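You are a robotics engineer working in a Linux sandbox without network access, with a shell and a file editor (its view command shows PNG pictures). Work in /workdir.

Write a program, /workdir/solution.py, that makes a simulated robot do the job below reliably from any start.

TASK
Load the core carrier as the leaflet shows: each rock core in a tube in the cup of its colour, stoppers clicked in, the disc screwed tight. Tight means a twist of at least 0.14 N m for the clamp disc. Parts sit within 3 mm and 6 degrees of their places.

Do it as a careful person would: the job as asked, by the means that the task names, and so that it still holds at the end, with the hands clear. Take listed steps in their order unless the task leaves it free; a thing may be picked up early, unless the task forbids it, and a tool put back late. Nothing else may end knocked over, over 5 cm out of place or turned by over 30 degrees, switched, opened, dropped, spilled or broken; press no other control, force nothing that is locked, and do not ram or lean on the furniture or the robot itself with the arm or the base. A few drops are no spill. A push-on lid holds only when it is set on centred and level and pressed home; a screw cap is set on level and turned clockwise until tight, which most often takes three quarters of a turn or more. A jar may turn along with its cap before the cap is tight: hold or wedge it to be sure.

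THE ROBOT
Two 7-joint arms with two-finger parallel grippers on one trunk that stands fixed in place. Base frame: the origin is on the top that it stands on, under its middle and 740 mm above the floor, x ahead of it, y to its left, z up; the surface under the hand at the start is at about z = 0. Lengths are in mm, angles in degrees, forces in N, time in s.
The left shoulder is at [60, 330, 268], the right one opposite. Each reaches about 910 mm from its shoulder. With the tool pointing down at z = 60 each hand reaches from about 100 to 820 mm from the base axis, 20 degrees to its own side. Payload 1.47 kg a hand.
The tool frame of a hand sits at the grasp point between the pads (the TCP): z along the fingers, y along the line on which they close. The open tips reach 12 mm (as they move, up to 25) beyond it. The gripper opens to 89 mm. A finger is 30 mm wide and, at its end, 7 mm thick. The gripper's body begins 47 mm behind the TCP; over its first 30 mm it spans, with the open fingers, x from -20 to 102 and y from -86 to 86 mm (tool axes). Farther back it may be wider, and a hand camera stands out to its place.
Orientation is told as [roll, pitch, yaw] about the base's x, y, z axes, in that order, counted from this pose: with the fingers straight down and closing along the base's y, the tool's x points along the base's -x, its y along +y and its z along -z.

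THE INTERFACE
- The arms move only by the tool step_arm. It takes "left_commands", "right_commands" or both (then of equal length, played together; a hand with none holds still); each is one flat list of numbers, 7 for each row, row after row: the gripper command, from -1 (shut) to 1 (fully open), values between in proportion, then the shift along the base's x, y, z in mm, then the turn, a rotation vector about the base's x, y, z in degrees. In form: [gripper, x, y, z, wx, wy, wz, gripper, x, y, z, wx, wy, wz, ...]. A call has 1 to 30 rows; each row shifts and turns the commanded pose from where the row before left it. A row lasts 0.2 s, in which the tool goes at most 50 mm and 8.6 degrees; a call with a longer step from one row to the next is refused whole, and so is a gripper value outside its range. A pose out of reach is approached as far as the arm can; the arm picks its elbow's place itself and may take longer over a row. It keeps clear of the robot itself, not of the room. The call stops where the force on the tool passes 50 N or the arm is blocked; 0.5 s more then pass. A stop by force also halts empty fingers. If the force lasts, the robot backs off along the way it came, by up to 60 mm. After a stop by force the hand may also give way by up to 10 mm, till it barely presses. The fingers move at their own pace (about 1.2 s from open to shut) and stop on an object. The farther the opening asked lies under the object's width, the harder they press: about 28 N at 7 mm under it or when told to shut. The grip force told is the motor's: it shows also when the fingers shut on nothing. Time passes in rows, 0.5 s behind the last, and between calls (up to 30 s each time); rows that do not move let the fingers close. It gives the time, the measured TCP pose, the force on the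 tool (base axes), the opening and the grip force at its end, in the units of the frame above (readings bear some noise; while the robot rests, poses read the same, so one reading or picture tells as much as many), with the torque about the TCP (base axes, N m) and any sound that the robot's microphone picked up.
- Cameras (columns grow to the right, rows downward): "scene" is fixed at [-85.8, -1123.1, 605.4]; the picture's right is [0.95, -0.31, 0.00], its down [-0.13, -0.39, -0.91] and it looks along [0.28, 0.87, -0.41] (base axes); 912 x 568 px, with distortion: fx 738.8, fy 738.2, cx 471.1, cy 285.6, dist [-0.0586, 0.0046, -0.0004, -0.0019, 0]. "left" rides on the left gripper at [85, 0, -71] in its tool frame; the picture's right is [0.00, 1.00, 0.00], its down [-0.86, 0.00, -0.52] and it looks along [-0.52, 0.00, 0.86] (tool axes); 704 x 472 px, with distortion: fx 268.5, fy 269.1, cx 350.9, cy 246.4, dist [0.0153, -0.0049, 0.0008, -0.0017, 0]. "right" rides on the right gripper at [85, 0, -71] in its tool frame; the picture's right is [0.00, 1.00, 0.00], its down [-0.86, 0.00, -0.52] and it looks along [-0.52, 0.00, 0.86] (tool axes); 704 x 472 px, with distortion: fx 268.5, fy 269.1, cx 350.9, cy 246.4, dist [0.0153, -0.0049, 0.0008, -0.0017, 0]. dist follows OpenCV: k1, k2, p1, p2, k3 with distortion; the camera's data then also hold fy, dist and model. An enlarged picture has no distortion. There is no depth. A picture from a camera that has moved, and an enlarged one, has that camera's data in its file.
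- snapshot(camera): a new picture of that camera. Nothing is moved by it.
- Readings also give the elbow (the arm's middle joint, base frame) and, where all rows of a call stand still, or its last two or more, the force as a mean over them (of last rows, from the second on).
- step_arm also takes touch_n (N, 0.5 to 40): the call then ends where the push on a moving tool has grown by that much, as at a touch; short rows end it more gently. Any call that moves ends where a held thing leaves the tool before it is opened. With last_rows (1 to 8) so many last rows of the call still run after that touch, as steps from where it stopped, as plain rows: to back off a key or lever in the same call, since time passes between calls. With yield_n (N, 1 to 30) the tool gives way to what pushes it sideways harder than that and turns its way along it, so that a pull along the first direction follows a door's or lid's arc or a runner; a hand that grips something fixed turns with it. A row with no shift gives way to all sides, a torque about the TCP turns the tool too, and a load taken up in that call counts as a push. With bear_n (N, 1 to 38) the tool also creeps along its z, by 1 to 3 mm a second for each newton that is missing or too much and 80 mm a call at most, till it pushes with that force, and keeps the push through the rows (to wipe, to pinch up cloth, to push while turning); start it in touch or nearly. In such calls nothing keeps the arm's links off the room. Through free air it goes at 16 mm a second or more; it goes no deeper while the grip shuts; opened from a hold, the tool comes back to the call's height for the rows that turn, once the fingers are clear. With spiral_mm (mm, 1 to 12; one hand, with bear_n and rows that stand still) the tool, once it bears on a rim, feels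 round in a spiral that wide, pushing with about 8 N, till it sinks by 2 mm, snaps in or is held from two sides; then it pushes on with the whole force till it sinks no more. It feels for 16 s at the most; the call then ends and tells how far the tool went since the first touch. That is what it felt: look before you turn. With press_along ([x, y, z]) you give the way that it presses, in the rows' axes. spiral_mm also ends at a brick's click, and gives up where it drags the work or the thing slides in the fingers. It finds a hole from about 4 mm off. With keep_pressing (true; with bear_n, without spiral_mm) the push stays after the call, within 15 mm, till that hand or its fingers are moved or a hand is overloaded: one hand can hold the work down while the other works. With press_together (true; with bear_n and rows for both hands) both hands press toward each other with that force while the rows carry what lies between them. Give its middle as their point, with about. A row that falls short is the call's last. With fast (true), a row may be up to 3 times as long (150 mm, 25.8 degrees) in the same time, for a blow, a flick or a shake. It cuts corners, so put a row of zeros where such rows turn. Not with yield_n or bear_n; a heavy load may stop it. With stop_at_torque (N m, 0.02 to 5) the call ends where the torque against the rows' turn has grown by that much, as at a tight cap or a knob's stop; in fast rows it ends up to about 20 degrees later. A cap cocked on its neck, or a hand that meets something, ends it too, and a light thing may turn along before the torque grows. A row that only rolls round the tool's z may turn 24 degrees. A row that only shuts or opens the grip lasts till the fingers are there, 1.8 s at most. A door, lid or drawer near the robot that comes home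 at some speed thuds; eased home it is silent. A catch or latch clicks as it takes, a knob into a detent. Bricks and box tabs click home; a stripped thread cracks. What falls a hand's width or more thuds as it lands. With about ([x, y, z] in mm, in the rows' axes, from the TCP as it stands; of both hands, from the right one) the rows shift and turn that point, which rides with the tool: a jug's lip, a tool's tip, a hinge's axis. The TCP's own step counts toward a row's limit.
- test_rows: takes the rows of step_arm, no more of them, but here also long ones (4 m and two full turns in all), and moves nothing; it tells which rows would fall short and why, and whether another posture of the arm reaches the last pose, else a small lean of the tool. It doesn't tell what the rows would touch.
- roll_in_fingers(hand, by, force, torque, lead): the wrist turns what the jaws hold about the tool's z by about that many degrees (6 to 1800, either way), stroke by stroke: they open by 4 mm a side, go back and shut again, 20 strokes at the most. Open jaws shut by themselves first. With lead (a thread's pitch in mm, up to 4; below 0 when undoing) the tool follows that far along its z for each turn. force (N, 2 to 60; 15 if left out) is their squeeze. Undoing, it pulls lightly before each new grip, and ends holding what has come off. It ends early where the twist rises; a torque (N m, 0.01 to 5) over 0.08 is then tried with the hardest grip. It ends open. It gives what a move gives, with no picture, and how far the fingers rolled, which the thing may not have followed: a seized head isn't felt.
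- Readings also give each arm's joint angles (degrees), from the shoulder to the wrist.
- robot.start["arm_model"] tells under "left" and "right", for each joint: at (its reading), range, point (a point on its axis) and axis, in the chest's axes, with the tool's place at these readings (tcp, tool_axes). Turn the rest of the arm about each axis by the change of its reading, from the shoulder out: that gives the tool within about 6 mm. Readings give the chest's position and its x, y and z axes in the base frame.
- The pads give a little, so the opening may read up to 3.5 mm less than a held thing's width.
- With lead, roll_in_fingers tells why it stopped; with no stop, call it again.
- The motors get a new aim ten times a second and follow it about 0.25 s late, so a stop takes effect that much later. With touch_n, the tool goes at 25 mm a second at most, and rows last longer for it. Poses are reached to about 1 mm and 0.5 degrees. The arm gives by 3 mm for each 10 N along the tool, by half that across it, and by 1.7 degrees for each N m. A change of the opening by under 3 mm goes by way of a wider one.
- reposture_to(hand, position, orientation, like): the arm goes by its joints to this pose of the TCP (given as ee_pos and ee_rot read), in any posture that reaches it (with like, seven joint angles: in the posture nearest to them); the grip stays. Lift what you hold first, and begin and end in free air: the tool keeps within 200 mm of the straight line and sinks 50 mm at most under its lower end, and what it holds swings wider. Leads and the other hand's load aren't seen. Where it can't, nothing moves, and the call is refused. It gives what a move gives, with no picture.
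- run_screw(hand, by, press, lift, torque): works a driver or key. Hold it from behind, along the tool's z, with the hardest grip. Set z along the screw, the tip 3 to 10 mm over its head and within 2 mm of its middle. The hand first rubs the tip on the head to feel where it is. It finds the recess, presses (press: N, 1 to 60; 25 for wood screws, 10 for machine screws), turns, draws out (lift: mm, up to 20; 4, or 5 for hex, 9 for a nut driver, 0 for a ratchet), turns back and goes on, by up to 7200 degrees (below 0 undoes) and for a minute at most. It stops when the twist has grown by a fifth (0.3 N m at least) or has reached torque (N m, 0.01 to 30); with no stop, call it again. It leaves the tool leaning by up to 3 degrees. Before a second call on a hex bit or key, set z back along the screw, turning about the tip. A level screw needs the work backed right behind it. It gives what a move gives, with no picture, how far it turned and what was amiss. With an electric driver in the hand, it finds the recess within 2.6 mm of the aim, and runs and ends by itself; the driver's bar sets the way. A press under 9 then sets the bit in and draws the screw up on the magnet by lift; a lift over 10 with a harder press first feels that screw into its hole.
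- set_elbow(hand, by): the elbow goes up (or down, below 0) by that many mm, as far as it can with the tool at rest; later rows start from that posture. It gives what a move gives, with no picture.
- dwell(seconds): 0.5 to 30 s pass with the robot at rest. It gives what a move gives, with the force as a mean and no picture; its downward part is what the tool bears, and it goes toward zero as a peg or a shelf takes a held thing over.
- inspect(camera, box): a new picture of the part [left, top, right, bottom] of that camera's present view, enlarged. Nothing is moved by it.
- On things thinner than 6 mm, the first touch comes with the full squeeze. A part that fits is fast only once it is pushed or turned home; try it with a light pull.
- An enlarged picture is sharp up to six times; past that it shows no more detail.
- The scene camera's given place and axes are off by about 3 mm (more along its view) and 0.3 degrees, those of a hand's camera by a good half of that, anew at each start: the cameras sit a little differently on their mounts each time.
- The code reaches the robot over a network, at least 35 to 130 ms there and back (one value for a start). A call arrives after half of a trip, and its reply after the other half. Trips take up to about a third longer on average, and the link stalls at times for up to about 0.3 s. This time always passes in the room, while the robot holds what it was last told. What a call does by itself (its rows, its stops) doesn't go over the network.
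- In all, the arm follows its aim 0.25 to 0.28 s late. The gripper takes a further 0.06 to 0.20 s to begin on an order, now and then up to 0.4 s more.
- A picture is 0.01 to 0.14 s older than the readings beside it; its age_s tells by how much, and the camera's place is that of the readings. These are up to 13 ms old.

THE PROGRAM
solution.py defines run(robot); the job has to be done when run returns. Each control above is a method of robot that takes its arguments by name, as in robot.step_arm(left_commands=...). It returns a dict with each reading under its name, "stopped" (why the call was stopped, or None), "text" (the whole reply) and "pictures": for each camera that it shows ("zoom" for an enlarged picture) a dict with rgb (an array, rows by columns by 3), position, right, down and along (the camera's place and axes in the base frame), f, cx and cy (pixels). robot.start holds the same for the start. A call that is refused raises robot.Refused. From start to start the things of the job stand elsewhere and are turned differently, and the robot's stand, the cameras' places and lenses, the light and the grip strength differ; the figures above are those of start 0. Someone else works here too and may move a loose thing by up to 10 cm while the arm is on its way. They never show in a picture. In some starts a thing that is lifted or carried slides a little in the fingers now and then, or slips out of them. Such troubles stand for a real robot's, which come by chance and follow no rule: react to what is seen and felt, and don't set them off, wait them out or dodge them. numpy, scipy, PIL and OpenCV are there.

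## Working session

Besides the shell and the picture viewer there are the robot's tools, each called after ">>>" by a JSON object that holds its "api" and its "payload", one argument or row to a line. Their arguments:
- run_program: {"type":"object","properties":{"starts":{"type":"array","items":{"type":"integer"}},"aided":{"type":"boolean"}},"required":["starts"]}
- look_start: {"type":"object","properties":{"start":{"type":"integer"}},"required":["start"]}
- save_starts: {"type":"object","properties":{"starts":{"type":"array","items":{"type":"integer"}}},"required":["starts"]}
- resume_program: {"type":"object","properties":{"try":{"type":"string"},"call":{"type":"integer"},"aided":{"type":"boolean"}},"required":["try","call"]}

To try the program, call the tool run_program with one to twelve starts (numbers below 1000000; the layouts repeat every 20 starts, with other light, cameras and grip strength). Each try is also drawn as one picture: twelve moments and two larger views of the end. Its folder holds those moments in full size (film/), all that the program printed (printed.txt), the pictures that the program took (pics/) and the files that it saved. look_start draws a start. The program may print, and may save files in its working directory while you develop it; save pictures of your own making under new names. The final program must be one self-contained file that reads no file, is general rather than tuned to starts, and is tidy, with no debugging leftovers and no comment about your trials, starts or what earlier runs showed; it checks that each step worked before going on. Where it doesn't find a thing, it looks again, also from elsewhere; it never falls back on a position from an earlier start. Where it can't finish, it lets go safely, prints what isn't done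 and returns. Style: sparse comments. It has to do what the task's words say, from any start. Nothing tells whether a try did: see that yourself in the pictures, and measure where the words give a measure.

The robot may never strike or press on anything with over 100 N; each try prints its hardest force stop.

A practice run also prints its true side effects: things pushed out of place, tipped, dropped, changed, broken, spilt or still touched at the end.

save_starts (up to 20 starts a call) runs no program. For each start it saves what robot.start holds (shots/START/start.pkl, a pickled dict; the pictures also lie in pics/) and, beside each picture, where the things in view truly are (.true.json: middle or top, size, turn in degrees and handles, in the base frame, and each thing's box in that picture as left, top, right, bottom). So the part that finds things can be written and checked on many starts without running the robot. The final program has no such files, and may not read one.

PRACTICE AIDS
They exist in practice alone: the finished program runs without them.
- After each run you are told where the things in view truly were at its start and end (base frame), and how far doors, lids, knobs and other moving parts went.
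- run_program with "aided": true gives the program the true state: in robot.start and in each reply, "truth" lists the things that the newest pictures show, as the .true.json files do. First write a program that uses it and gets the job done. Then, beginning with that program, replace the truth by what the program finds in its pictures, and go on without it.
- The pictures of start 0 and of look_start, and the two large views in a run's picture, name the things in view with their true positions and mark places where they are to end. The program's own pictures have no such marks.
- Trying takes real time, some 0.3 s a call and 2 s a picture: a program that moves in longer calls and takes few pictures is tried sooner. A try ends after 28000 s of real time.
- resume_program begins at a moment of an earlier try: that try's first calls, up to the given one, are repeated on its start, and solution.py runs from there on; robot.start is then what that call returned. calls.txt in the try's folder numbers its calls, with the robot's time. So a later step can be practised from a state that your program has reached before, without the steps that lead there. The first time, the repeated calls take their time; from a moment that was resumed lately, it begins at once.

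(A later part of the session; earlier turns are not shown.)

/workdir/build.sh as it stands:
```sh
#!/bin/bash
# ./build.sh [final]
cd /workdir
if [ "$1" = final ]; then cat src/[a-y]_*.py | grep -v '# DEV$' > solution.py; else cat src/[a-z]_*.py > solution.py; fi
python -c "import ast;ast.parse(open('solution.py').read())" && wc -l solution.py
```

```bash
cd /workdir && cat src/i_job.py
```

```text
# ---------------------------------------------------------------- the job

# The left hand's x, y, z, yaw and lean for looking the table over; the right hand mirrors them.
SURVEY = ((400, 350, 290, 25, 0), (370, 310, 260, 20, 35), (400, 110, 290, 0, 0), (330, 100, 260, 0, 35))
WIDER_SURVEY = ((150, 640, 230, 102, 20), (330, 520, 230, 62, 0), (400, 330, 210, 30, -10), (400, 100, 200, -10, -10))


def at_seat(part, seat):
    return part.tilt < 5 and gap(part.origin, seat.origin) < 3 and abs(part.origin[2] - seat.origin[2]) < 1.5


def landing(load, p, azimuth=0):
    """The load on the table, upright if its grip allows, raised as far as the hand needs."""
    body = resting(load.kind, p, 90 if load.axis[2] < -0.55 else 0 if load.axis[2] < 0.82 else -90, azimuth)
    pose = max((pose_for(load, body, yaw) for yaw in yaws_for(load, body)[:2]), key=lambda pose: -pose[1][2, 2])
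    spheres = moved(hand_spheres(span(load)), *pose)
    drop = max(0, (np.where(spheres[:, 3] < 6, 0.6, 4) + spheres[:, 3] - spheres[:, 2]).max())
    return replace(body.placed(drop * Z), core=load.core), drop


class Job:
    def __init__(self, robot):
        self.rig = Rig(robot)
        self.room = Room(self.rig.arms)
        self.planner = Planner(self.rig, self.room)
        self.active, self.ready = None, False
        self.lost = self.attempts = self.setbacks = 0

    # ------------------------------------------------------------ moving

    def parking(self, arm):
        return at_height(arm.shoulder + 330 * heading(45 * arm.sign), 300), tool(65 * arm.sign)

    def unfold(self):
        """Brings both arms from wherever they start to their sides, elbows up."""
        for arm in sorted(self.rig.arms, key=lambda arm: -arm.sign * arm.pos[1]):
            arm.go(at_height(arm.pos, 360))
            arm.go(at_height(arm.shoulder + 330 * heading(arm.azimuth(arm.pos)), 360))
            self.straighten(arm, *raised(self.parking(arm), 360))
            arm.go(*self.parking(arm))

    def straighten(self, arm, p, R):
        arm.reposture(p, R, arm.upright_posture(p, R))

    def travel(self, arm, stops):
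        """Moves over the best of these stops that can be reached, and returns it."""
        self.use(arm)
        found = self.planner.route(arm, stops)
        if found is None:
            raise Trouble(f"the {arm.side} hand finds no way")
        arm.follow(found[1])
        return found[0]

    def unwind(self, arm):
        """Takes the hand to its parking place by its joints, for when no straight way leads on."""
        arm.send(arm.steps(line((arm.pos, arm.R), raised((arm.pos, arm.R), max(arm.pos[2], 200)))))
        postures = self.planner.joint_route(arm, arm.upright_posture(*self.parking(arm)))
        if postures is None:
            raise Trouble(f"the {arm.side} hand is hemmed in")
        for q in postures:
            arm.reposture(*arm.forward(q)[:2], q)

    def park(self, arm):
        try:
            self.travel(arm, [Stop(self.parking(arm), arm.opening)])
        except Trouble:
            self.unwind(arm)
        self.straighten(arm, *self.parking(arm))
        self.active = None

    def use(self, arm):
        """Makes room for this arm, and brings its elbow back on top if that has wandered."""
        if self.active not in (None, arm):
            self.park(self.active)
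        self.active = arm
        if abs(arm.joints[2]) < 45 or arm.load:
            return
        p, R = raised((arm.pos, arm.R), max(arm.pos[2], 230))
        upright = arm.upright_posture(p, R)
        q = self.planner.walk(arm, arm.joints, line((arm.pos, R), (p, R)), hand_spheres(89), self.room.posts(), -99)
        if upright is not None and q is not None and min(self.planner.sweep(arm, np.linspace(q, upright, 12))) > 25:
            arm.go(p, R)
            self.straighten(arm, p, R)

    # ------------------------------------------------------------ looking

    def look_over(self, poses=SURVEY):
        views = []
        for arm in sorted(self.rig.arms, key=lambda arm: arm is not self.active):
            if self.room.centre is not None:
                self.travel(arm, [Stop(raised((arm.pos, arm.R), max(arm.pos[2], 160)), arm.opening)])
            arm.set_opening(89)
            for x, y, z, yaw, lean in poses:
                pose = np.array([x, arm.sign * y, z], float), tool(arm.sign * yaw, lean)
                try:
                    if self.room.centre is None:
                        arm.follow(swing(arm, (arm.pos, arm.R), pose, True))
                    else:
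                        self.travel(arm, [Stop(pose, 89)])
                except Trouble:
                    continue
                views.append((arm, arm.look()))
            if self.room.centre is None:
                arm.follow(swing(arm, (arm.pos, arm.R), self.parking(arm), True))
        return views

    def survey(self):
        room, views = self.room, []
        for poses in (SURVEY, WIDER_SURVEY):
            views += self.look_over(poses)
            plan = Plan([view for _, view in views], *FIELD)
            carrier = find_carrier(plan)
            if carrier:
                break
        else:
            raise Trouble("the carrier is not to be seen")
        room.centre, room.yaw = carrier
        room.table, room.leaflet = find_table(plan), find_leaflet(plan)
        room.update(plan.views)
        self.calibrate()
        for arm, view in views:
            view.remount(arm.mount)
        room.parts = []
        room.update(plan.views)
        self.ready = True
        dev_parts(self)  # DEV

    def viewpoints(self, arm, at, height, twist):
        """Stops that show a point, with the wrist's twist near the given one."""
        stops = []
        for back, turned in product((0, 40, 80, -30, 130, 190), (0, 15, -15, 30, -30, 45, -45)):
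            R = tool(arm.azimuth(at) + 180 + twist + turned)
            p = at_height(at, height) + back * R[:, 0]
            if abs(arm.twist(p, R)) < 165 and gap(p, arm.shoulder) > 245 and gap(p, self.rig.other(arm).shoulder) > 175:
                stops.append(Stop((p, R), 89, merit=-abs(back) - abs(turned)))
        return sorted(stops, key=lambda stop: -stop.merit)

    def views_round(self, arm, at, height, width):
        """Enlarged views of a point from three sides."""
        views = []
        for twist in (120, 0, -120):
            try:
                arm.go(*self.travel(arm, self.viewpoints(arm, at, height, twist * arm.sign)).pose)
                if arm.opening < 80:
                    arm.set_opening(89)
            except Trouble:
                continue
            views.append(arm.look(at, width))
        return views

    def close_views(self, at, height, width):
        def effort(arm):
            reach = gap(arm.shoulder, at)
            return max(reach - 430, (430 - reach) / 2) - 100 * (arm is self.active)

        views = []
        for arm in sorted(self.rig.arms, key=effort):
            if len(views) < 2:
                views += self.views_round(arm, at, height, width)
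        return views

    def calibrate(self):
        """Finds the carrier's exact place and each camera's offset from views of it from all round."""
        room, rows, seen, yaws = self.room, [], [], []
        for i, arm in enumerate(self.rig.arms):
            for view in self.views_round(arm, room.centre + 15 * Z, 145, 160):
                centre, yaw, match = fit_carrier(view, room.centre, room.yaw)
                dev_print("carrier", arm.side, centre, yaw, match)  # DEV
                if match > 0.35:
                    ray = unit(centre - view.eye)
                    weight = (np.eye(3) - 0.7 * np.outer(ray, ray)) / 0.15
                    row = np.zeros((3, 8))
                    row[:2, :2], row[:, 2 + 3 * i:5 + 3 * i] = np.eye(2), -view.hand_R
                    rows.append(weight @ row)
                    seen.append(weight @ centre)
                    yaws.append(yaw)
        if len(rows) < 2:
            raise Trouble("the carrier could not be seen from near")
        x = np.linalg.lstsq(np.vstack([*rows, np.eye(8)[2:] / 2.5]), np.r_[np.concatenate(seen), np.zeros(6)])[0]
        room.centre, room.yaw = at_height(x, 0), float(np.mean(yaws))
        self.rig.arms[0].mount, self.rig.arms[1].mount = x[2:5], x[5:]
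        dev_print("calibrated", x, room.yaw, (np.vstack(rows) @ x - np.concatenate(seen)) * 0.15)  # DEV

    def study(self, part):
        """Looks at a fallen part from near, to see exactly how it lies."""
        room = self.room
        views = self.close_views(part.middle, 115 + part.middle[2] / 2, 150 if part.shape is DISC else 120)
        found = replace(scrutinise(views, part, room.around(part)), studied=True)
        room.exchange(part, found if convincing(found) else None)
        dev_study(self, found)  # DEV
        for colour in room.open_seats(found.kind):
            if convincing(found) and at_seat(found, room.seat(found.kind, colour)):
                room.exchange(found, None)
                room.fill(colour, found)

    def search_table(self, poses):
        room = self.room
        views = [view for _, view in self.look_over(poses)]
        if poses is SURVEY:
            room.parts = [part for part in room.parts if part.studied]
        room.update(views)
        dev_parts(self)  # DEV
        for suspect in room.suspects(views):
            if room.missing(suspect.kind) > 0:
                self.study(suspect)

    def search_carrier(self):
        room = self.room
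        views = self.close_views(room.centre + 35 * Z, 190, 260)
        dev_carrier(self, views)  # DEV
        for kind in [kind for kind in SHAPES if room.missing(kind) > 0 and len(views) > 1]:
            if kind in room.open_seats(kind) and self.seated(views, room.seat(kind, kind)):
                room.filled[kind] += 1
                continue
            known = [*room.carrier(), room.plate] + [b for b in room.parts if gap(b.middle, room.centre) < 150]
            suspect = find_astray(views, resting(kind, room.centre), 84, (18, 44, 70, 96), known)
            if suspect.score > 0.17:
                self.study(suspect)

    def take_stock(self):
        """Searches for parts that have gone from their places, and studies those that have fallen."""
        room = self.room
        for part in [part for part in room.parts if not part.studied and (part.tilt > 5 or part in room.strays())]:
            self.study(part)
        if room.lost() > self.lost or not any(part.kind in self.due() for part in room.parts):
            self.search_table(SURVEY)
            if room.lost():
                self.search_carrier()
            if room.lost():
                self.search_table(WIDER_SURVEY)
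        self.lost = room.lost()

    def glance(self, arm):
        """Updates the parts round the hand from one picture."""
        view = arm.look()
        self.room.update([view], arm.pos[:2] - 190, arm.pos[:2] + 190)
        return view

    # ------------------------------------------------------------ picking up

    def goal(self, load, colour):
        """Where the load is let go; a core drops the rest of its way."""
        seat = self.room.seat(load.kind, colour)
        if load.shape is CORE:
            seat = seat.placed((65 - lowest(pose_for(load, seat, 0), 20)) * Z)
        return seat

    def deliveries(self, arm, load):
        """Stops that bring the load to a place of its own in the carrier, best first."""
        if load.axis[2] > (-0.98 if load.shape is DISC else -0.82):
            return []
        stops, width = [], span(load)
        taken = [part.core for part in self.room.parts if part.core != load.core]
        for colour in [c for c in self.room.open_seats(load.kind) if c not in taken and (load.core or c) == c]:
            goal = self.goal(load, colour)
            fits = goal.origin[2] + 5 < MOUTHS[load.shape] - 1 < lowest(pose_for(load, goal, 0), width)
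            if not fits and load.shape is not DISC:
                continue
            for stop in self.planner.stops(arm, load, goal, width + 10):
                stop.colour = colour
                stops.append(stop)
        return sorted(stops, key=lambda stop: -stop.merit)

    def choose(self, parts, to_carrier):
        """The arm, the grip and the stop for taking one of these parts, and the way there; or None."""
        options, delivered = [], {}
        spread = np.clip(self.setbacks - 1, 0, 6)  # grips that keep failing give way to others
        for arm, part in product(self.rig.arms, parts):
            for load, cost, opening in grips(part):
                key = (arm, part.kind, part.core, load.skew, *load.origin, *load.axis)
                stops = self.planner.stops(arm, load, part, opening)[:4]
                if stops and key not in delivered:
                    delivered[key] = self.deliveries(arm, load) if to_carrier else []
                for stop in stops:
                    merit = stop.merit - cost + 2 * (arm is self.active) + self.planner.dice.normal(0, spread)
                    if delivered[key]:
                        onward = sorted(delivered[key], key=lambda s: gap(s.body.middle, part.middle) / 40 - s.merit)
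                        options.append((merit + onward[0].merit, arm, load, stop, onward[:6]))
                    options.append((merit - 12 - 3 * landing(load, Z)[1], arm, load, stop, None))
        options.sort(key=lambda option: -option[0])
        for merit, arm, load, stop, onward in options[:80]:
            self.use(arm)
            if stop.opening > 80 > arm.opening:
                arm.set_opening(89)
            path = self.planner.round_trip(arm, stop, load, onward or islice(self.placings(arm, load, stop.body), 6))
            dev_print("option", arm.side, load.kind, stop.body.origin, round(merit, 1), load.axis, yaw_of(stop.pose[1]), bool(onward), bool(path))  # DEV
            if path:
                return arm, load, stop, path
        return None

    def examine(self, arm, expected):
        """The part as the hand sees it from above, provided that it is as expected."""
        room = self.room
        self.glance(arm)
        known = room.near(expected, 15)
        if known is None:
            raise Trouble(f"the {expected.kind} is not where it was")
        view = arm.look(known.middle, 150 if known.shape is DISC else 110)
        if known.studied:
            part = locate([view], known, 4, room.around(known))
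        else:
            part = recognise([view], known, room.around(known), 7)
        dev_part("hover", self, arm, part)  # DEV
        if not convincing(part):
            self.study(known)
            raise Trouble(f"the {expected.kind} is not as it was")
        room.exchange(known, replace(part, detail=3))
        if part.kind != expected.kind or part.axis @ expected.axis < 0.9 or gap(part.middle, expected.middle) > 10:
            raise Trouble(f"the {expected.kind} is not as it was")
        return part

    def back_off(self, arm, hover, part, why):
        """Lifts the hand from a part that it could not take, and has that part looked at anew."""
        arm.go(*hover)
        for known in self.room.parts:
            if gap(known.middle, part.middle) < 15 and not known.core:
                known.studied = False
        self.glance(arm)
        raise Trouble(why)

    def fetch(self, arm, load, stop, path):
        """Takes the part at this stop."""
        (p, R), width, up = stop.pose, span(load), way_out(stop.pose)
        arm.follow(path)
        arm.set_opening(stop.opening)
        hover = p + max(74 - lowest(stop.pose, stop.opening), 40) * up, R
        arm.go(*hover)
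        part = self.examine(arm, stop.body)
        p, R = pose_for(load, part, yaw_of(R))
        if self.room.clearance(moved(hand_spheres(stop.opening), p, R), self.room.posts(part)) < 0.5:
            raise Trouble(f"something is too near the {load.kind}")
        arm.settle(p + (arm.pos[2] - p[2]) * up, R, 1.5)
        if arm.feel(p, R, 5):
            self.back_off(arm, hover, part, f"the fingers met something at the {load.kind}")
        arm.settle(p, R, 1.0)
        part = locate([arm.look(part.middle, 130 if load.shape is DISC else 95)], part, 3, self.room.around(part))
        dev_part("down", self, arm, part)  # DEV
        if not convincing(part):
            self.back_off(arm, hover, part, f"the {load.kind} is not between the fingers")
        p, R = pose_for(load, part, yaw_of(R))
        arm.settle(p, R, 0.9)
        arm.set_opening(0)
        if abs(arm.opening - width + 0.8) > 3:
            arm.set_opening(stop.opening)
            self.back_off(arm, hover, part, f"the fingers did not close on the {load.kind}")
        self.room.exchange(self.room.near(part, 15), None)
        held = part.placed(-arm.pos @ arm.R, arm.R.T)
        centred = replace(held, origin=held.origin * [1, 0, 1], axis=unit(held.axis * [1, 0, 1]))
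        arm.load = replace(load, skew=0.0) if endwise(load) or load.skew else centred
        dev_held("closed", arm)  # DEV

    def check_load(self, arm):
        """Sees how the part sits in the fingers."""
        load = arm.load
        arm.load = locate_held(arm.look(arm.pos + arm.R @ load.middle, 130 if load.shape is DISC else 90), load)
        if arm.load.axis @ load.axis < 0.99:
            raise Trouble(f"the {load.kind} has tipped in the fingers")

    # ------------------------------------------------------------ putting down

    def let_go(self, arm):
        arm.set_opening(span(arm.load) + 10)
        arm.load = None

    def landings(self, load, p):
        """The load at p: on its end, or else lying so that it can be stood up next."""
        if abs(landing(load, p)[0].axis[2]) > 0.9:
            return [landing(load, p)[0]]

        def merit(body):
            ways = product(self.rig.arms, [grip for grip, cost, _ in grips(body) if cost < 1])
            return max([stop.merit for arm, grip in ways for stop in self.planner.stops(arm, grip, body, 55)
                        if self.planner.roomy(arm, stop)], default=0)

        rated = [(merit(body), body) for body in (landing(load, p, azimuth)[0] for azimuth in range(0, 360, 30))]
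        return [body for value, body in sorted(rated, key=lambda pair: -pair[0]) if value]

    def placings(self, arm, load, near):
        """Stops that put the load on free table, where the hand that best reaches the carrier can take it."""
        room = self.room
        best = min(self.rig.arms, key=lambda a: abs(gap(a.shoulder, room.centre) - 430))
        spots = np.array([(x, y, 0.0) for x in range(160, 520, 25) for y in range(-475, 476, 25)])
        spots = [p for p in spots[room.free(spots, load.shape.radius + 25)]
                 if all(270 < gap(p, a.shoulder) < 620 for a in (arm, best))]
        wanted = 50 if load.axis[2] < -0.95 else 75

        def cost(p):
            space = min([gap(p, b.middle) - b.shape.radius for b in room.parts] + [room.plate.distance(p)])
            return gap(p, near.middle) + 20 * max(0, wanted + load.shape.radius - space) + 2 * max(0, 250 - p[0])

        for p in sorted(spots, key=cost)[:40:2]:
            for body in self.landings(load, p):
                yield from self.planner.stops(arm, load, body, span(load) + 10)[:2]

    def set_down(self, arm):
        room, load = self.room, arm.load
        stop = self.travel(arm, self.placings(arm, load, load.placed(arm.pos, arm.R)))
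        arm.go(stop.pose[0] + 66 * Z, stop.pose[1])
        self.check_load(arm)
        self.glance(arm)
        if any(gap(b.middle, stop.body.middle) < b.shape.radius + load.shape.radius + 20 for b in room.parts):
            raise Trouble("the spot on the table is taken")
        p, R = pose_for(arm.load, stop.body, yaw_of(arm.R))
        if not arm.feel(p + 5 * Z, R, 3):
            arm.feel(p - 1.5 * Z, R, 2, 1)
        self.let_go(arm)
        room.parts.append(replace(stop.body, score=0.4, detail=0.1, studied=bool(load.core)))

    def sunk(self, arm, body):
        """How far the load's foot is below that of the body."""
        return body.origin[2] - (arm.pos + arm.R @ arm.load.origin)[2]

    def click_in(self, arm, seat, p, R):
        self.rig.heard.clear()
        arm.feel(p - 3 * Z, R, 14, 1.2)
        dev_print("stopper", self.sunk(arm, seat), self.rig.heard, arm.force)  # DEV
        if not self.rig.heard:
            arm.bear(14, spiral_mm=3)
            dev_print("stopper again", self.sunk(arm, seat), self.rig.heard, arm.force)  # DEV
        if not self.rig.heard and self.sunk(arm, seat) < -0.7:
            raise Trouble("the stopper does not click in")

    def slide_in(self, arm, seat, p, R):
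        """Lowers the load by touch; the disc comes only as far as the start of its thread."""
        depth, beyond = {TUBE: (-0.5, 1.5), CORE: (0, 0), DISC: (-5.5, 1)}[seat.shape]
        end = p - (depth + beyond) * Z
        arm.feel(end, R, 8, 2)
        dev_print("inserted", self.sunk(arm, seat), arm.force)  # DEV
        if self.sunk(arm, seat) < depth - 2:
            arm.feel(end, R, 12, 1)
            dev_print("again", self.sunk(arm, seat), arm.force)  # DEV
        if self.sunk(arm, seat) < depth - 8:
            arm.bear(8, spiral_mm=4)
            dev_print("spiral", self.sunk(arm, seat), arm.force, self.rig.state["text"][-200:])  # DEV
        if self.sunk(arm, seat) < depth - 3:
            raise Trouble(f"the {seat.kind} does not go in")

    def deliver(self, arm, stop):
        """Puts the load into its place, and sees that it sits there."""
        shape, seat = arm.load.shape, stop.body
        over = (MOUTHS[shape] - seat.origin[2]) * Z
        arm.go(stop.pose[0] + over + 14 * Z, stop.pose[1])
        self.check_load(arm)
        p, R = pose_for(arm.load, seat, yaw_of(stop.pose[1]))
        arm.settle(p + over + 4 * Z, R, 0.45)
        if shape is STOPPER:
            self.click_in(arm, seat, p, R)
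        else:
            self.slide_in(arm, seat, p, R)
        if shape is DISC:
            self.screw(arm)
        load, seat = arm.load, self.room.seat(arm.load.kind, stop.colour)
        self.let_go(arm)
        arm.go(arm.pos + (102 - lowest((arm.pos, arm.R), arm.opening) + 10 * (shape is DISC)) * Z)
        at = at_height(seat.origin, 45 + 35 * (shape is DISC))
        if not (self.seated([arm.look(at, 140)], seat) or self.seated(self.close_views(at, 150, 140), seat)):
            raise Trouble(f"the {seat.kind} is not seen in its place")
        self.room.fill(stop.colour, load)

    def seated(self, views, seat):
        found = locate(views, seat, 0, self.room.carrier())
        dev_seated(self, seat, found)  # DEV
        least = {TUBE: 0.5, CORE: 0.33, STOPPER: 0.42, DISC: 0.5}[seat.shape]
        return found.score > least and gap(found.origin, seat.origin) < 3

    def screw(self, arm):
        for _ in range(4):
            reply = self.rig.call("roll_in_fingers", hand=arm.side, by=720, force=20, torque=0.22, lead=1.5)
            if "torque asked" in (reply["stopped"] or ""):
                return
        raise Trouble("the disc does not come tight")

    # ------------------------------------------------------------ the steps

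    def due(self):
        """The kinds of part that the leaflet asks for next."""
        stage = min(self.room.filled.values())
        return (["tube"], [c for c, count in self.room.filled.items() if count == 1], ["stopper"], ["disc"])[stage]

    def in_the_way(self, part):
        """The parts next to this one without which a hand would get at it."""
        trial = Planner(self.rig, copy.copy(self.room))
        others = sorted((b for b in self.room.parts if b is not part), key=lambda b: gap(b.middle, part.middle))
        for n in range(1, 1 + sum(gap(b.middle, part.middle) < 130 for b in others)):
            trial.room.parts = others[n:]
            if any(trial.stops(arm, load, part, opening) for arm in self.rig.arms for load, _, opening in grips(part)):
                return others[:n]
        return []

    def make_way(self, parts):
        """The choice for taking away a part that stands in the way of these, from the table or out of its cup."""
        room = self.room
        choice = self.choose([other for part in parts for other in self.in_the_way(part)], False)
        if choice or not room.strays():
            return choice
        stray = room.strays()[0]
        for colour in sorted(CUPS, key=lambda colour: gap(room.seat("tube", colour).middle, stray.middle))[:3]:
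            tube = replace(room.seat("tube", colour), studied=True, core=colour * (room.filled[colour] == 2))
            choice = room.filled[colour] in (1, 2) and self.choose([tube], False)
            if choice:
                room.filled[colour], stray.studied = 0, False
                room.parts.append(tube)
                return choice
        return None

    def nudge(self, part):
        """Pushes a part that no hand can grip a little way toward open table."""
        for arm in sorted(self.rig.arms, key=lambda arm: abs(gap(arm.shoulder, part.middle) - 430)):
            for stop, stroke in self.planner.pushes(arm, part)[:90:3]:
                self.use(arm)
                found = self.planner.route(arm, [stop], 2)
                dev_print("push", arm.side, stop.pose[0], np.round(euler(stop.pose[1])), stroke, stop.merit, bool(found))  # DEV
                if found:
                    arm.follow(found[1])
                    arm.set_opening(0)
                    if not arm.feel(*stop.pose):
                        arm.feel(stop.pose[0] + stroke, pace=4)
                        self.room.exchange(part, replace(part.placed(0.8 * stroke), studied=False))
                    arm.feel(arm.pos - 0.1 * stroke + 8 * Z)
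                    return

    def pick_up(self):
        """Takes a part that has strayed onto the carrier, or else one that is due."""
        strays = self.room.strays()
        parts = strays or [part for part in self.room.parts if part.kind in self.due()]
        if not parts:
            raise Trouble(f"no {self.due()[0]} is to be seen")
        choice = self.choose(parts, all(part.kind in self.due() for part in parts)) or self.make_way(parts)
        if choice is None:
            if parts[0].studied:
                self.nudge(parts[0])
            self.lost = -1
            raise Trouble(f"no hand gets at the {parts[0].kind}")
        self.setbacks += 1
        self.fetch(*choice)
        self.attempts = self.setbacks = 0

    def advance(self):
        if self.active is None or self.active.load is None:
            self.take_stock()
            if self.room.clamped:
                return
            self.pick_up()
        arm = self.active
        self.attempts += 1
        wanted = arm.load.kind in self.due() and self.attempts < 4 and not self.room.strays()
        found = wanted and self.planner.route(arm, self.deliveries(arm, arm.load))
        if found:
            dev_carry(self, arm, found)  # DEV
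            arm.follow(found[1])
            self.deliver(arm, found[0])
        else:
            self.set_down(arm)

    def prepare(self):
        self.room.centre = self.active = None
        self.unfold()
        self.survey()

    def work(self):
        """Goes on till the disc is tight, or till many tries in a row have added nothing."""
        tries = most = 0
        while not self.room.clamped and tries < (20 if self.ready else 3):
            try:
                if self.ready:
                    self.advance()
                else:
                    self.prepare()
            except Trouble as trouble:
                print(f"Trying again: {trouble}")
                if tries % 4 == 3:
                    self.withdraw()
            done = len(self.room.contents())
            tries, most = (0, done) if done > most else (tries + 1, most)
            if dev_abort(self, tries): break  # DEV

    def withdraw(self):
        """Puts down what is still held, if need be right under the hand, and takes the hand clear."""
        arm = self.active
        for attempt in range(6):
            if self.active is None:
                return
            try:
                aside = self.planner.escape(arm) if attempt else None
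                if aside is not None:
                    arm.feel(aside)
                if arm.load and attempt == 2:
                    self.unwind(arm)
                if arm.load and attempt > 3 and self.room.from_edge(arm.pos) > 30:
                    arm.feel(at_height(arm.pos, 26), newton=3)
                    self.let_go(arm)
                if arm.load:
                    self.set_down(arm)
                self.park(arm)
            except Trouble as trouble:
                print(f"Trying again: {trouble}")

    def undone(self):
        steps = [f"{step} in the {colour} cup" for i, step in enumerate(("tube", "core", "stopper"))
                 for colour, count in self.room.filled.items() if count <= i]
        return steps + ["disc screwed tight"] * (not self.room.clamped)


def run(robot):
    job = Job(robot)
    job.work()
    job.withdraw()
    print("Not done: " + ", ".join(job.undone()) if job.undone() else "The carrier is loaded and clamped.")
    dev_end(job)  # DEV
```

```bash
cd /workdir && cat src/h_plan.py src/g_room.py
```

```text
# ---------------------------------------------------------------- planning

# Width between the pads, and the height up an upright part that the fingertips come down to.
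GRIPS = {TUBE: (28, 36), CORE: (20, 32), STOPPER: (29, 9), DISC: (32, 7)}


def endwise(load):
    return abs(load.axis[1]) > 0.7


def span(load):
    return load.shape.height if endwise(load) else GRIPS[load.shape][0]


def held_by_top(part, slant, low):
    """The part in the tool frame, with the tool at this angle to its axis and the fingertips so low on it."""
    sin, cos = np.sin(np.radians(slant)), np.cos(np.radians(slant))
    axis = np.array([sin, 0, -cos])
    low += (15 - 14 * abs(sin)) * abs(sin) * (part.shape is DISC)
    return replace(part, origin=np.array([-14 * sin, 0, tip_reach(GRIPS[part.shape][0])]) - low * axis, axis=axis)


def on_pads(lean, space, opening):
    """Where a part's axis meets the pads of a tool that leans so, if their lower corner goes by space under it."""
    sin, cos = abs(np.sin(np.radians(lean))), np.cos(np.radians(lean))
    out = np.clip(15 - (space - 5.5 * cos) / (sin + 1e-6), 0, 10)
    deep = min(12, (space - (15 - out) * sin) / cos)
    return np.array([-np.sign(lean) * out, 0, tip_reach(opening) - deep]) if deep > 2.4 else None


def held_across(part, slant, along, space):
    """A fallen part in the tool frame, taken so far along it."""
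    axis = turn(Y, -slant) @ -Z
    at = on_pads(slant - np.sign(slant) * part.tilt, space, GRIPS[part.shape][0])
    return None if at is None else replace(part, origin=at - along * axis, axis=axis)


def held_by_ends(part, axis, lean, out):
    """A lying part in the tool frame, with the pads drawn back by out from whatever it lies against."""
    at = on_pads(lean, part.shape.radius - 2.4, part.shape.height) + out * turn(Y, -lean) @ X
    return replace(part, origin=at - axis * part.shape.height / 2, axis=axis, lean=lean)


def top_grips(part):
    ways = [(held_by_top(part, a, GRIPS[part.shape][1]), abs(a) / 3) for a in (0, 15, -15, 30, -30, 42, -42)]
    ways.append((held_by_top(part, 0, part.shape.height - 5), 25))
    ways += [(load.placed(out * X), cost + 30) for load, cost in ways[:5] + ways[-1:] for out in (8, -8)]
    return [(load, cost, 15 if cost < 20 else 9) for load, cost in ways]


def side_grips(part):
    """Up to a slant of 55 degrees the part can be stood up; one that is upside down is first laid on its side."""
    shape, ways = part.shape, []
    alongs = {TUBE: (34, 48, 14), CORE: (26, 37, 12), STOPPER: np.array([13, 7, 19]) + 2 * part.axis[2]}[shape]
    for a, sign in product((15, 25, 35, 40, 45, 50, 55, 70, 90, 110, 125, 132, 140, 160, 180), (1, -1)):
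        if abs(part.tilt - a) > 56:
            continue
        base = abs(a - part.tilt / 2) / 4 if a < 56 else 30 + abs(a - part.tilt) / 10
        if 56 < a < 146 and part.tilt > 135:
            base = abs(a - 128) / 4
        for (i, along), shallow in product(enumerate(alongs), (0, 1)):
            space = shape.radius - 7.3 if shallow else (part.origin + along * part.axis)[2] - 2.2
            cost = base + 8 * i + 10 * shallow + 25 * (i > 0 and shape is STOPPER)
            ways.append((held_across(part, sign * a, along, space), cost, 15 if cost < 20 else 9))
        if a in (45, 55, 70, 110, 125, 132) and abs(part.tilt - 90) < 5 and shape is not STOPPER:
            load = held_across(part, sign * a, shape.height / 2, part.middle[2] - 2.2)
            ways += [(replace(load, skew=skew), 45 + abs(skew) / 2, 9 + 0.8 * abs(skew)) for skew in (18, -18, 35, -35)
                     if load and clear_of_posts(part.turned(turn(Z, skew)).spheres(), STAND) > -3]
    return [way for way in ways if way[0]]


def end_grips(part):
    ways = [(held_by_ends(part, axis, sign * lean, sign * out), 48 + out + lean / 4, 9 + 24 * abs(part.axis[2]))
            for lean, out, sign, axis in product((0, 20, 33, 40, 55), (0, 8), (1, -1), (Y, -Y))]
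    # The arm lets the fingers come nearest to its column when they are wide open.
    return ways + [(held_by_ends(part, axis, -lean, -out), 55 + out, 89)
                   for lean, out, axis in product((27, 33), (14, 17), (Y, -Y))]


def grips(part):
    """Ways to hold a part, each with its cost and the opening to come with."""
    ways = top_grips(part) if part.tilt < 55 else []
    if not part.upright and part.shape is not DISC:
        level = abs(part.tilt - 90) < (37 if part.shape is STOPPER else 25)
        ways += side_grips(part) + (end_grips(part) if level else [])
    return [(load, cost, min(89, span(load) + play)) for load, cost, play in ways]


def yaws_for(load, body, first=0):
    """The tool's yaws at which it may hold the body so."""
    if abs(body.axis[2]) > 0.9:
        return first + np.arange(0, 360, 15)
    return bearing(body.axis) + np.array([-90 * load.axis[1]] if endwise(load) else [0, 180])


def pose_for(load, body, yaw):
    """The tool pose with this yaw that lays the load over the body."""
    def frame(axis, side):
        side = unit(side - side @ axis * axis)
        return np.column_stack([np.cross(side, axis), side, axis])

    side, body = X if endwise(load) else Y, body.turned(turn(Z, load.skew)) if load.skew else body
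    if endwise(load) and body.tilt < 65:  # the squeeze lays it level
        body = body.turned(turn(unit(np.cross(Z, body.axis)), 90 - body.tilt))
    R = frame(body.axis, tool(yaw) @ side) @ frame(load.axis, side).T @ turn(Y, load.lean * endwise(load))
    return body.origin - R @ load.origin, R


def raised(pose, z):
    return at_height(pose[0], z), pose[1]


def way_out(pose):
    """The hand's way up from a pose: straight, but backward from the mast's foot and still more from a column's."""
    p, R = pose
    post, back = np.array(min(STAND, key=lambda post: gap(post, p)))[:2], -R[:, 2] * [1, 1, 0]
    if gap(post, p) < 125 and (p[:2] - post) @ back[:2] > 0:
        return Z + (3.5 if post[1] else 1.3) * back
    return Z


@dataclass
class Stop:
    """A pose that a hand comes down to, with its fingers' opening and the part that they work on."""
    pose: tuple
    opening: float
    body: Body = None
    merit: float = 0.0
    colour: str = None


class Planner:
    def __init__(self, rig, room):
        self.rig, self.room = rig, room
        self.dice = np.random.default_rng()

    def merit(self, arm, pose, hand, posts):
        """How well a pose suits the arm and leaves room for the hand; None if it will not do."""
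        (p, R), other = pose, self.rig.other(arm).shoulder
        wrist = p - 300 * R[:, 2]
        twist, stretch = abs(arm.twist(p, R)), gap(wrist, arm.shoulder)
        if R[2, 2] > -0.55 or twist > 168 or not 195 < stretch < 720:
            return None
        spheres = moved(hand, p, R)
        room = min(self.room.clearance(spheres, posts), clear_of_spheres(spheres[:17] + [0, 0, 100, 0], column(other)))
        strain = np.array([(twist - 110) / 15, twist / 200, (270 - stretch) / 8, (stretch - 500) / 40,
                           (250 - gap(wrist, other)) / 6])
        return min(room, 9) - strain.clip(0).sum() if room > 1.5 else None

    def stops(self, arm, load, body, opening):
        """The ways to have the load at the body's place with room for the hand, best first."""
        posts, hand = self.room.posts(body), hand_spheres(opening)
        poses = [pose_for(load, body, yaw) for yaw in yaws_for(load, body, self.room.yaw)]
        stops = [Stop(pose, opening, body, self.merit(arm, pose, hand, posts)) for pose in poses]
        return sorted((stop for stop in stops if stop.merit is not None), key=lambda stop: -stop.merit)

    def pushes(self, arm, part):
        """Stops for shut fingertips beside a part, each with a stroke toward open table; best first."""
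        room, hand, found = self.room, hand_spheres(0), []
        posts, own = room.posts(part), part.posts()
        height = 4 + Plate.TOP * (room.plate.distance(part.middle) < 15)

        def gain(way):
            here, there = (min(room.space(p), 90) - gap(p, 330 * X) / 2 for p in (part.middle, part.middle + 30 * way))
            return there - here

        leans = [np.eye(3)] + [turn(heading(a), lean) for a in range(0, 360, 45) for lean in (22, 42)]
        for way in [way for way in map(heading, range(0, 360, 20)) if gain(way) > 3]:
            for R in [lean @ tool(yaw) for lean, yaw in product(leans, range(0, 360, 30))]:
                tip = at_height(part.middle - tip_reach(0) * R[:, 2], height - lowest((0 * Z, R), 0))
                backs = tip - np.outer(np.arange(12, part.shape.height / 2 + 32, 3), way)
                p = next((p for p in backs if clear_of_posts(moved(hand, p, R), own) > 3), None)
                merits = [None] if p is None else [self.merit(arm, (p + s * way, R), hand, posts) for s in (0, 45)]
                if None not in merits:
                    found.append((Stop((p, R), 0, merit=min(merits) + gain(way) / 3 + self.dice.normal()), 45 * way))
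        return sorted(found, key=lambda push: -push[0].merit)

    def roomy(self, arm, stop):
        """Whether the whole arm has ample room at this stop."""
        q = arm.upright_posture(*stop.pose) if stop.merit > 5 else None
        return q is not None and self.room.clearance(arm.link_spheres(q)[1:], self.room.posts()) > 30

    def walk(self, arm, q, poses, spheres, posts, margin):
        """The joint angles after these poses, or None if the arm would not pass freely."""
        others = self.rig.other(arm).spheres()
        for p, R in poses:
            q = arm.solve(q, p, R, 5)
            if q is None:
                return None
            hand, links = moved(spheres, p, R), arm.link_spheres(q)
            if (self.room.clearance(hand, posts) < margin or self.room.clearance(links[1:], posts) < min(margin, 8)
                    or clear_of_spheres(np.vstack([hand, links]), others) < min(margin, 8)):
                return None
        return q

    def sweep(self, arm, postures):
        """The room that the arm has at each of these postures, within the space that it works in."""
        posts, spheres, others = self.room.posts(), arm.laden(), self.rig.other(arm).spheres()
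        for q in postures:
            p, R = arm.forward(q)[:2]
            hand, links = moved(spheres, p, R), arm.link_spheres(q)
            whole = np.vstack([hand, links[1:]])
            yield min(self.room.clearance(whole, posts), clear_of_spheres(whole, others),
                      clear_of_spheres(hand, links[:4]) + 20, 500 - p[2], 750 - abs(p[1]), p[0] + 80)

    def joint_route(self, arm, goal):
        """Postures in short steps to the goal, with the wrist unwound wherever there is room for that; or None."""
        q = arm.joints
        least = next(self.sweep(arm, [q])) - 1
        for spread in np.linspace(0, 40, 300):
            first = np.clip(q + self.dice.normal(0, spread, 7), *(arm.limits + [4, -4]).T)
            corners = [q, first, np.r_[first[:4], goal[4:]], goal]
            path = [step for a, b in zip(corners, corners[1:])
                    for step in np.linspace(a, b, 8 * int(np.abs(b - a).max() / 24) + 9)[1:]]
            if all(room > min(25, least + i) for i, room in enumerate(self.sweep(arm, path))):
                return path[7::8]
        return None

    def routes(self, arm, q, start, stop, load=None):
        """Yields ways up from start, across and down to the stop, each with its last joint angles."""
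        posts, hand = self.room.posts(), hand_spheres(stop.opening)
        laden = hand if load is None else np.vstack([hand, load.spheres()])

        def at_ease(pose):
            p, R = pose
            reach = np.clip(gap(p, arm.shoulder), 340, 540)
            return at_height(arm.shoulder + reach * heading(arm.azimuth(p)), p[2]), tool(yaw_of(R))

        def lifted(pose, height):
            below = moved(laden, *pose)
            return pose[0] + max(0, height - (below[:, 2] - below[:, 3]).min()) * way_out(pose), pose[1]

        for height, detour, curved in ((72, 0, 0), (88, 0, 0), (112, 0, 0), (112, 0, 1), (112, 1, 1), (200, 0, 1),
                                       (200, 1, 1)):
            first, last = lifted(start, height), lifted(stop.pose, height)
            corners = [first, at_ease(first), at_ease(last), last] if detour else [first, last]
            up, down = line(start, first), line(last, stop.pose, 20)
            across = [pose for a, b in zip(corners, corners[1:]) for pose in swing(arm, a, b, curved)]
            end = q
            for leg in ((up, hand, posts, -np.inf), (across, laden, posts, 8),
                        (down, hand, self.room.posts(stop.body), 1)):
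                if end is not None:
                    end = self.walk(arm, end, *leg)
            if end is not None:
                yield [up, across, down], end

    def route(self, arm, stops, tries=12):
        """The first of these stops that the hand can get to, and the poses that lead over it."""
        ways = ((stop, legs) for stop in stops if arm.upright_posture(*stop.pose) is not None
                for legs, _ in self.routes(arm, arm.joints, (arm.pos, arm.R), stop, arm.load))
        return next(((stop, up + across) for stop, (up, across, down) in islice(ways, tries)
                     if arm.in_reach([up, across, down])), None)

    def escape(self, arm):
        """A place a little higher and aside that the hand can get to when it is hemmed in; or None."""
        p, R, spheres = arm.pos, arm.R, arm.laden()
        posts, away = self.room.posts(), bearing(p - self.rig.other(arm).shoulder)
        least = min(2, self.room.clearance(moved(spheres, p, R), posts) - 0.5)
        for aside, angle in product((12, 30, 60), (0, 45, -45, 90, -90, 135, -135, 180)):
            poses = line((p, R), (p + 40 * Z + aside * heading(away + angle), R), 10)
            free = all(self.room.clearance(moved(spheres, *pose), posts) > least for pose in poses)
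            if free and arm.in_reach([poses]):
                return poses[-1][0]
        return None

    def round_trip(self, arm, stop, load, onward):
        """The poses that lead over a stop, provided that the hand gets on from there with the load."""
        if arm.upright_posture(*stop.pose) is None:
            return None
        for legs, q in islice(self.routes(arm, arm.joints, (arm.pos, arm.R), stop), 3):
            if arm.in_reach(legs):
                ways = (way for goal in onward for way, _ in islice(self.routes(arm, q, stop.pose, goal, load), 3))
                return legs[0] + legs[1] if any(arm.in_reach(legs + way) for way in islice(ways, 4)) else None
        return None


# ---------------------------------------------------------------- the room

FIELD = (-90, -660), (660, 660)
SEAT_HEIGHTS = {TUBE: 6, CORE: 10, STOPPER: 57, DISC: 76}
MOUTHS = {TUBE: 26, CORE: 64, STOPPER: 64, DISC: 95}  # the height of what a part goes into or onto


class Room:
    """What is known of the table and of all that is on it."""

    def __init__(self, arms):
        self.arms = arms
        self.centre, self.yaw = None, 0.0
        self.leaflet = self.table = None
        self.parts = []
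        self.filled = dict.fromkeys(CUPS, 0)
        self.clamped = False

    def seat(self, kind, colour=None):
        """A part at its place in the carrier."""
        at = self.centre + (turn(Z, self.yaw) @ CUPS[colour] if colour else 0)
        return Body(SHAPES[kind], at_height(at, SEAT_HEIGHTS[SHAPES[kind]]), kind=kind)

    def contents(self):
        bodies = [self.seat(kind, colour) for colour, count in self.filled.items()
                  for kind in ("tube", colour, "stopper")[:count]]
        return bodies + [self.seat("disc")] * self.clamped

    def fill(self, colour, part):
        if colour is None:
            self.clamped = True
        else:
            self.filled[colour] += 1 + bool(part.core)

    def open_seats(self, kind):
        """The colours of the cups that this kind of part would go to next."""
        if kind == "disc":
            return [None] * (min(self.filled.values()) == 3)
        return [colour for colour, count in self.filled.items() if ("tube", colour, "stopper", "")[count] == kind]

    def strays(self):
        """The parts that lie loose on the carrier."""
        return [part for part in self.parts if self.plate.distance(part.middle) < 0]

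    def in_hand(self):
        return [arm.load.placed(arm.pos, arm.R) for arm in self.arms if arm.load]

    def carrier(self):
        return carrier_bodies(self.centre, self.yaw) + self.contents()

    @property
    def plate(self):
        return Plate(self.centre, self.yaw)

    def from_leaflet(self, points):
        """Distance to the leaflet, which leans back from its foot, and to the wall behind it."""
        if self.leaflet is None:
            return np.full(len(points), np.inf)
        foot, yaw = self.leaflet
        u, v, z = ((points - foot) @ turn(Z, yaw)).T
        return np.minimum(np.max([np.abs(v) - 213, (0.51 * z - u) / 1.12 - 3, z - 268], axis=0), 180 - u)

    def from_edge(self, points):
        return -(points[..., :2] @ self.table[:, :2].T + self.table[:, 2]).max(-1)

    def space(self, points):
        """How far points on the table top are from its edge and from all fixed things."""
        flat = np.reshape(points, (-1, 3)) * [1, 1, 0]
        stand = np.array(STAND)
        space = np.min([self.from_edge(flat) - 4, self.from_leaflet(flat), self.plate.distance(flat) + 4,
                        (np.linalg.norm(flat[:, None, :2] - stand[:, :2], axis=2) - stand[:, 2]).min(1)], axis=0)
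        return space.reshape(np.shape(points)[:-1])

    def free(self, points, margin=0):
        return self.space(points) > 4 + margin

    def posts(self, without=None):
        """All upright obstacles but the given body and what it goes into."""
        bodies = [b for b in self.parts if without is None or gap(b.middle, without.middle) > 8]
        bodies += [b for b in self.carrier() if without is None or gap(b.middle, without.middle) > 3]
        return np.array(STAND + [post for body in bodies for post in body.posts()])

    def clearance(self, spheres, posts):
        points, r = spheres[:, :3], spheres[:, 3]
        floor = np.where(self.plate.distance(points) < r + 1, Plate.TOP, 0)
        below = (points[:, 2] - r - floor) * np.where(r < 6, 6, 1)  # fingertips may come nearer to it than the rest
        return min(clear_of_posts(spheres, posts), clear_of_spheres(spheres, MAST), below.min(),
                   (self.from_leaflet(points) - r).min())

    def missing(self, kind):
        """How many parts of this kind are not accounted for."""
        total = 4 if kind in ("tube", "stopper") else 1
        return total - sum(kind in (body.kind, body.core) for body in self.parts + self.contents() + self.in_hand())

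    def lost(self):
        return sum(max(0, self.missing(kind)) for kind in SHAPES)

    def around(self, body):
        """The things that may hide this one."""
        carrier = [*self.carrier(), self.plate] if gap(self.centre, body.middle) < 200 else []
        return carrier + [b for b in self.parts if b is not body and 15 < gap(b.middle, body.middle) < 120]

    def update(self, views, low=FIELD[0], high=FIELD[1]):
        """Takes over the upright parts that the views show, and drops those whose place is seen empty."""
        found = find_parts(Plan(views, low, high), self.free, self.carrier())
        kept = [old for old in self.parts if not any(seen_empty(view, old) for view in views)]
        self.parts = separate(found + kept, lambda b: 99 if b.studied else b.score * b.detail)

    def suspects(self, views):
        """What the views show that may be a missing part."""
        known = [b for b in self.parts if b.studied or b.score > 0.5] + self.carrier() + [self.plate] + stand_bodies()
        plan = Plan([view.without(known) for view in views], *FIELD)
        kinds = [kind for kind in SHAPES if self.missing(kind) > 0]
        found = [body for kind in kinds for body in find_fallen(plan, kind, self.free, self.carrier())]
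        return [body for body in found if self.free(body.middle)]

    def near(self, body, within):
        """The known part that is nearest to this body and looks like it."""
        parts = [b for b in self.parts if b.kind in lookalikes(body.kind) and gap(b.middle, body.middle) < within]
        return min(parts, key=lambda b: gap(b.middle, body.middle), default=None)

    def exchange(self, old, new):
        self.parts = separate([b for b in self.parts if b is not old] + [new] * bool(new), lambda b: b is new)
```

```bash
cd /workdir && cat src/z_dev.py && ./build.sh && echo "def run(robot): finish(resumed(robot,'044_start63',677))" >> solution.py && tail -3 solution.py && ls runs | tail -20
```

```text
# DEV
import json as _json, time as _time
np.set_printoptions(precision=2, suppress=True, linewidth=200)
_KIND={'core tube':'tube','tube stopper':'stopper','clamp disc':'disc','red rock core':'red','green rock core':'green','black rock core':'black','white rock core':'white'}
DROP=(0,0,0,0); DROP_AT=(40,300); SEED=6; ABORT=5
_LOG={'views':[], 'truth':[], 'n':0}
_T=open('trace.txt','w')
def _fmt(a): return ' '.join('%.2f'%x if isinstance(x,(float,np.floating)) else str(x) for x in a)
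def dev_print(*a): _T.write('#%d '%_LOG['n']+_fmt(a)+'\n'); _T.flush()
_print=print
def print(*a): _print('#%d'%_LOG['n'],*a); dev_print(*a)
def dev_call(rig,name,k,r):
    _LOG['n']+=1
    if r.get('truth'): _LOG['truth']=r['truth']
    side=k.get('hand') or k.get('camera') or ('left' if 'left_commands' in k else 'right')
    extra=[l for l in r['text'].split('\n') if not l.startswith(('left','right','chest','time_s','stopped'))]
    if name=='test_rows':
        if 'fall short' in r['text']: dev_print('  test',side,len(k[side+'_commands'])//7,r['text'][r['text'].find('('):][:90])
    elif name not in('snapshot','inspect'):
        opts={a:b for a,b in k.items() if 'commands' not in a and a not in('like','position','orientation')}
        g=lambda n:np.array(r[side+'_'+n])
        dev_print('    .',name[:6],side[0],len(k.get(side+'_commands',[]))//7,opts or '',r['time_s'],g('ee_pos'),g('ee_rot'),'F',g('ft_force'),g('opening'),g('joint angles').round().astype(int),r['stopped'] or '',extra or '')
def dev_view(arm,v):
    _LOG['views'].append(dict(n=_LOG['n'],side=arm.side,p=list(arm.pos),R=arm.R.tolist(),opening=arm.opening,mount=list(arm.mount),table=None if arm.table_tint is None else [float(x) for x in arm.table_tint],truth=_LOG['truth'],
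        load=None if arm.load is None else [arm.load.kind,list(arm.load.origin),list(arm.load.axis)]))
    _json.dump(_LOG['views'],open('views.json','w'))
def _true(p):
    T=[t for t in _LOG['truth'] if t['name'] in _KIND]
    return min(T,key=lambda t:np.linalg.norm(t['centre']-p)) if T else None
def dev_parts(job):
    r=job.room; dev_print('room',r.centre,r.yaw,r.leaflet)
    for b in r.parts:
        if not b.upright: dev_print('FALLEN',b.kind,b.middle,b.axis,round(b.score,2))
    for b in r.parts: dev_print('  part',b.kind,b.origin,b.axis if not b.upright else '',b.score,b.detail)
    kinds=sorted(b.kind for b in r.parts)
    if len(kinds)+sum(r.filled.values())!=13: dev_print('PARTS',{k:r.missing(k) for k in SHAPES if r.missing(k)})
def dev_part(tag,job,arm,b):
    t=_true(b.middle); dev_print(tag,b.kind,b.origin,b.score,*((_KIND[t['name']],'err',(b.middle-t['centre'])@arm.R) if t else ()))
def dev_held(tag,arm):
    arm.look(arm.pos+arm.R@arm.load.middle,130 if arm.load.shape is DISC else 90)
def dev_seated(job,seat,found):
    t=_true(seat.middle)
    dev_print('seated',seat.kind,found.score,*((t['name'],t['centre']-seat.middle,t.get('tilt')) if t else ()))
def dev_study(job,b):
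    if not convincing(b): return dev_print('STUDY nothing',b.score)
    t=_true(b.middle); print('STUDY',b.kind,b.middle.round(),'tilt',round(b.tilt),round(b.score,2),*((_KIND[t['name']],'err',(b.middle-t['centre']).round(1),t['tilt']) if t else ()))
def dev_carrier(job,views):
    r=job.room; _LOG['views'][-1]['search']=dict(k=len(views),centre=list(r.centre),yaw=r.yaw,filled=dict(r.filled),missing=[k for k in SHAPES if r.missing(k)>0],parts=[(b.kind,list(b.origin),list(b.axis)) for b in r.parts])
    _json.dump(_LOG['views'],open('views.json','w')); print('CARRIER SEARCH',[k for k in SHAPES if r.missing(k)>0]); _LOG['searches']=_LOG.get('searches',0)+1
def _plain(b): return b and dict(b.__dict__,shape=None)
def _body(d): return d and Body(**dict(d,shape=SHAPES[d['kind']]))
def dev_save(job):
    import pickle
    r=job.room; S=_LOG.setdefault('states',{'start':dict(job.rig.robot.start)})
    S[_LOG['n']]=dict(room=dict(r.__dict__,arms=None,filled=dict(r.filled),parts=[_plain(b) for b in r.parts]),arms=[dict(grip=a.grip,mount=a.mount,table_tint=a.table_tint,load=_plain(a.load)) for a in job.rig.arms],
        active=job.active and job.active.side,lost=job.lost,attempts=job.attempts,ready=job.ready)
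    pickle.dump(S,open('states.pkl','wb')); dev_print('STATE saved')
def resumed(robot,d,n):
    import pickle
    S=pickle.load(open(f'/workdir/runs/{d}/states.pkl','rb')); s=S[n]; now=robot.start
    class P:
        start=S['start']
        def __getattr__(self,k): return getattr(robot,k)
    job=Job(P()); _LOG['n']=n
    if 'left_ee_pos' in now: job.rig.state=now
    job.room.__dict__.update(s['room'],arms=job.rig.arms,parts=[_body(b) for b in s['room']['parts']])
    for a,v in zip(job.rig.arms,s['arms']): a.__dict__.update(v,load=_body(v['load']))
    job.active={a.side:a for a in job.rig.arms}.get(s['active']); job.lost,job.attempts,job.ready=s['lost'],s['attempts'],s['ready']
    job.rig.arms[0].rest()
    return job
def finish(job):
    job.work(); job.withdraw(); print(job.undone()); dev_end(job)
def dev_abort(job,tries):
    dev_save(job)
    _LOG['stuck']=_LOG.get('stuck',0)+1 if job.lost else 0
    return _LOG['stuck']>=ABORT
def dev_carry(job,arm,found):
    if 'rng' not in _LOG: _LOG['rng']=np.random.default_rng(int(abs(job.rig.robot.start['left_ee_pos'][0])*10)+SEED)
    rng=_LOG['rng']; stage=min(job.room.filled.values())
    if rng.random()>=DROP[stage]: return
    poses=found[1]; end=poses[-1][0]; far=rng.uniform(*DROP_AT)
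    i=next(k for k,(p,R) in enumerate(poses) if gap(p,end)<=far+1e-6 and p[2]>end[2]-1)
    kind=arm.load.kind; arm.load=None
    g=(GRIPS[SHAPES[kind]][0]+8)/44.5-1
    steps=arm.steps(poses)
    arm.rig.call('step_arm',**{arm.side+'_commands':[float(v) for k,s in list(enumerate(steps))[:30] for v in (g if k>=i else -1,*s)]})
    arm.grip=g; arm.rest()
    raise Trouble(f'DEV dropped {kind} {gap(poses[i][0],end):.0f} before')
def dev_end(job):
    print('END',job.room.filled,job.room.clamped,job.rig.state['time_s'],'cpu',round(_time.process_time()))
2109 solution.py
def dev_end(job):
    print('END',job.room.filled,job.room.clamped,job.rig.state['time_s'],'cpu',round(_time.process_time()))
def run(robot): finish(resumed(robot,'044_start63',677))
039_start117
039_start118
039_start119
039_start120
041_start118
042_start118
043_start67
043_start70
043_start72
043_start73
043_start78
043_start79
044_start61
044_start63
044_start64
044_start66
044_start68
044_start76
045_start61
046_start61
```

```bash
cd /workdir && cat runs/044_start63/printed.txt | tail -30; grep -n "STATE saved" runs/044_start63/trace.txt | tail -12
```

```text
#121 Trying again: DEV dropped tube 210 before
#210 STUDY tube [   9. -155.   14.] tilt 90 0.51 tube err [ 0.8  0.2 -0.1] 90
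#352 Trying again: DEV dropped black 163 before
#415 STUDY black [ 385. -201.   10.] tilt 90 0.68 black err [ 0.2  0.8 -0.2] 90
#461 Trying again: DEV dropped red 113 before
#520 STUDY green [ 298. -223.   10.] tilt 90 0.7 green err [-0.3 -0.2 -0.2] 90
#537 STUDY red [ -54. -291.   10.] tilt 90 0.73 red err [-0.2  0.1 -0.2] 90
#677 Trying again: no hand gets at the red
#751 Trying again: no hand gets at the red
#825 Trying again: no hand gets at the red
#828 Not done: core in the red cup, stopper in the black cup, stopper in the white cup, stopper in the green cup, stopper in the red cup, disc screwed tight
#828 END {'black': 2, 'white': 2, 'green': 2, 'red': 1} False 966.8 cpu 114
288:#303 STATE saved
316:#332 STATE saved
335:#352 STATE saved
412:#442 STATE saved
430:#461 STATE saved
518:#565 STATE saved
545:#593 STATE saved
573:#622 STATE saved
606:#656 STATE saved
683:#677 STATE saved
797:#751 STATE saved
911:#825 STATE saved
```

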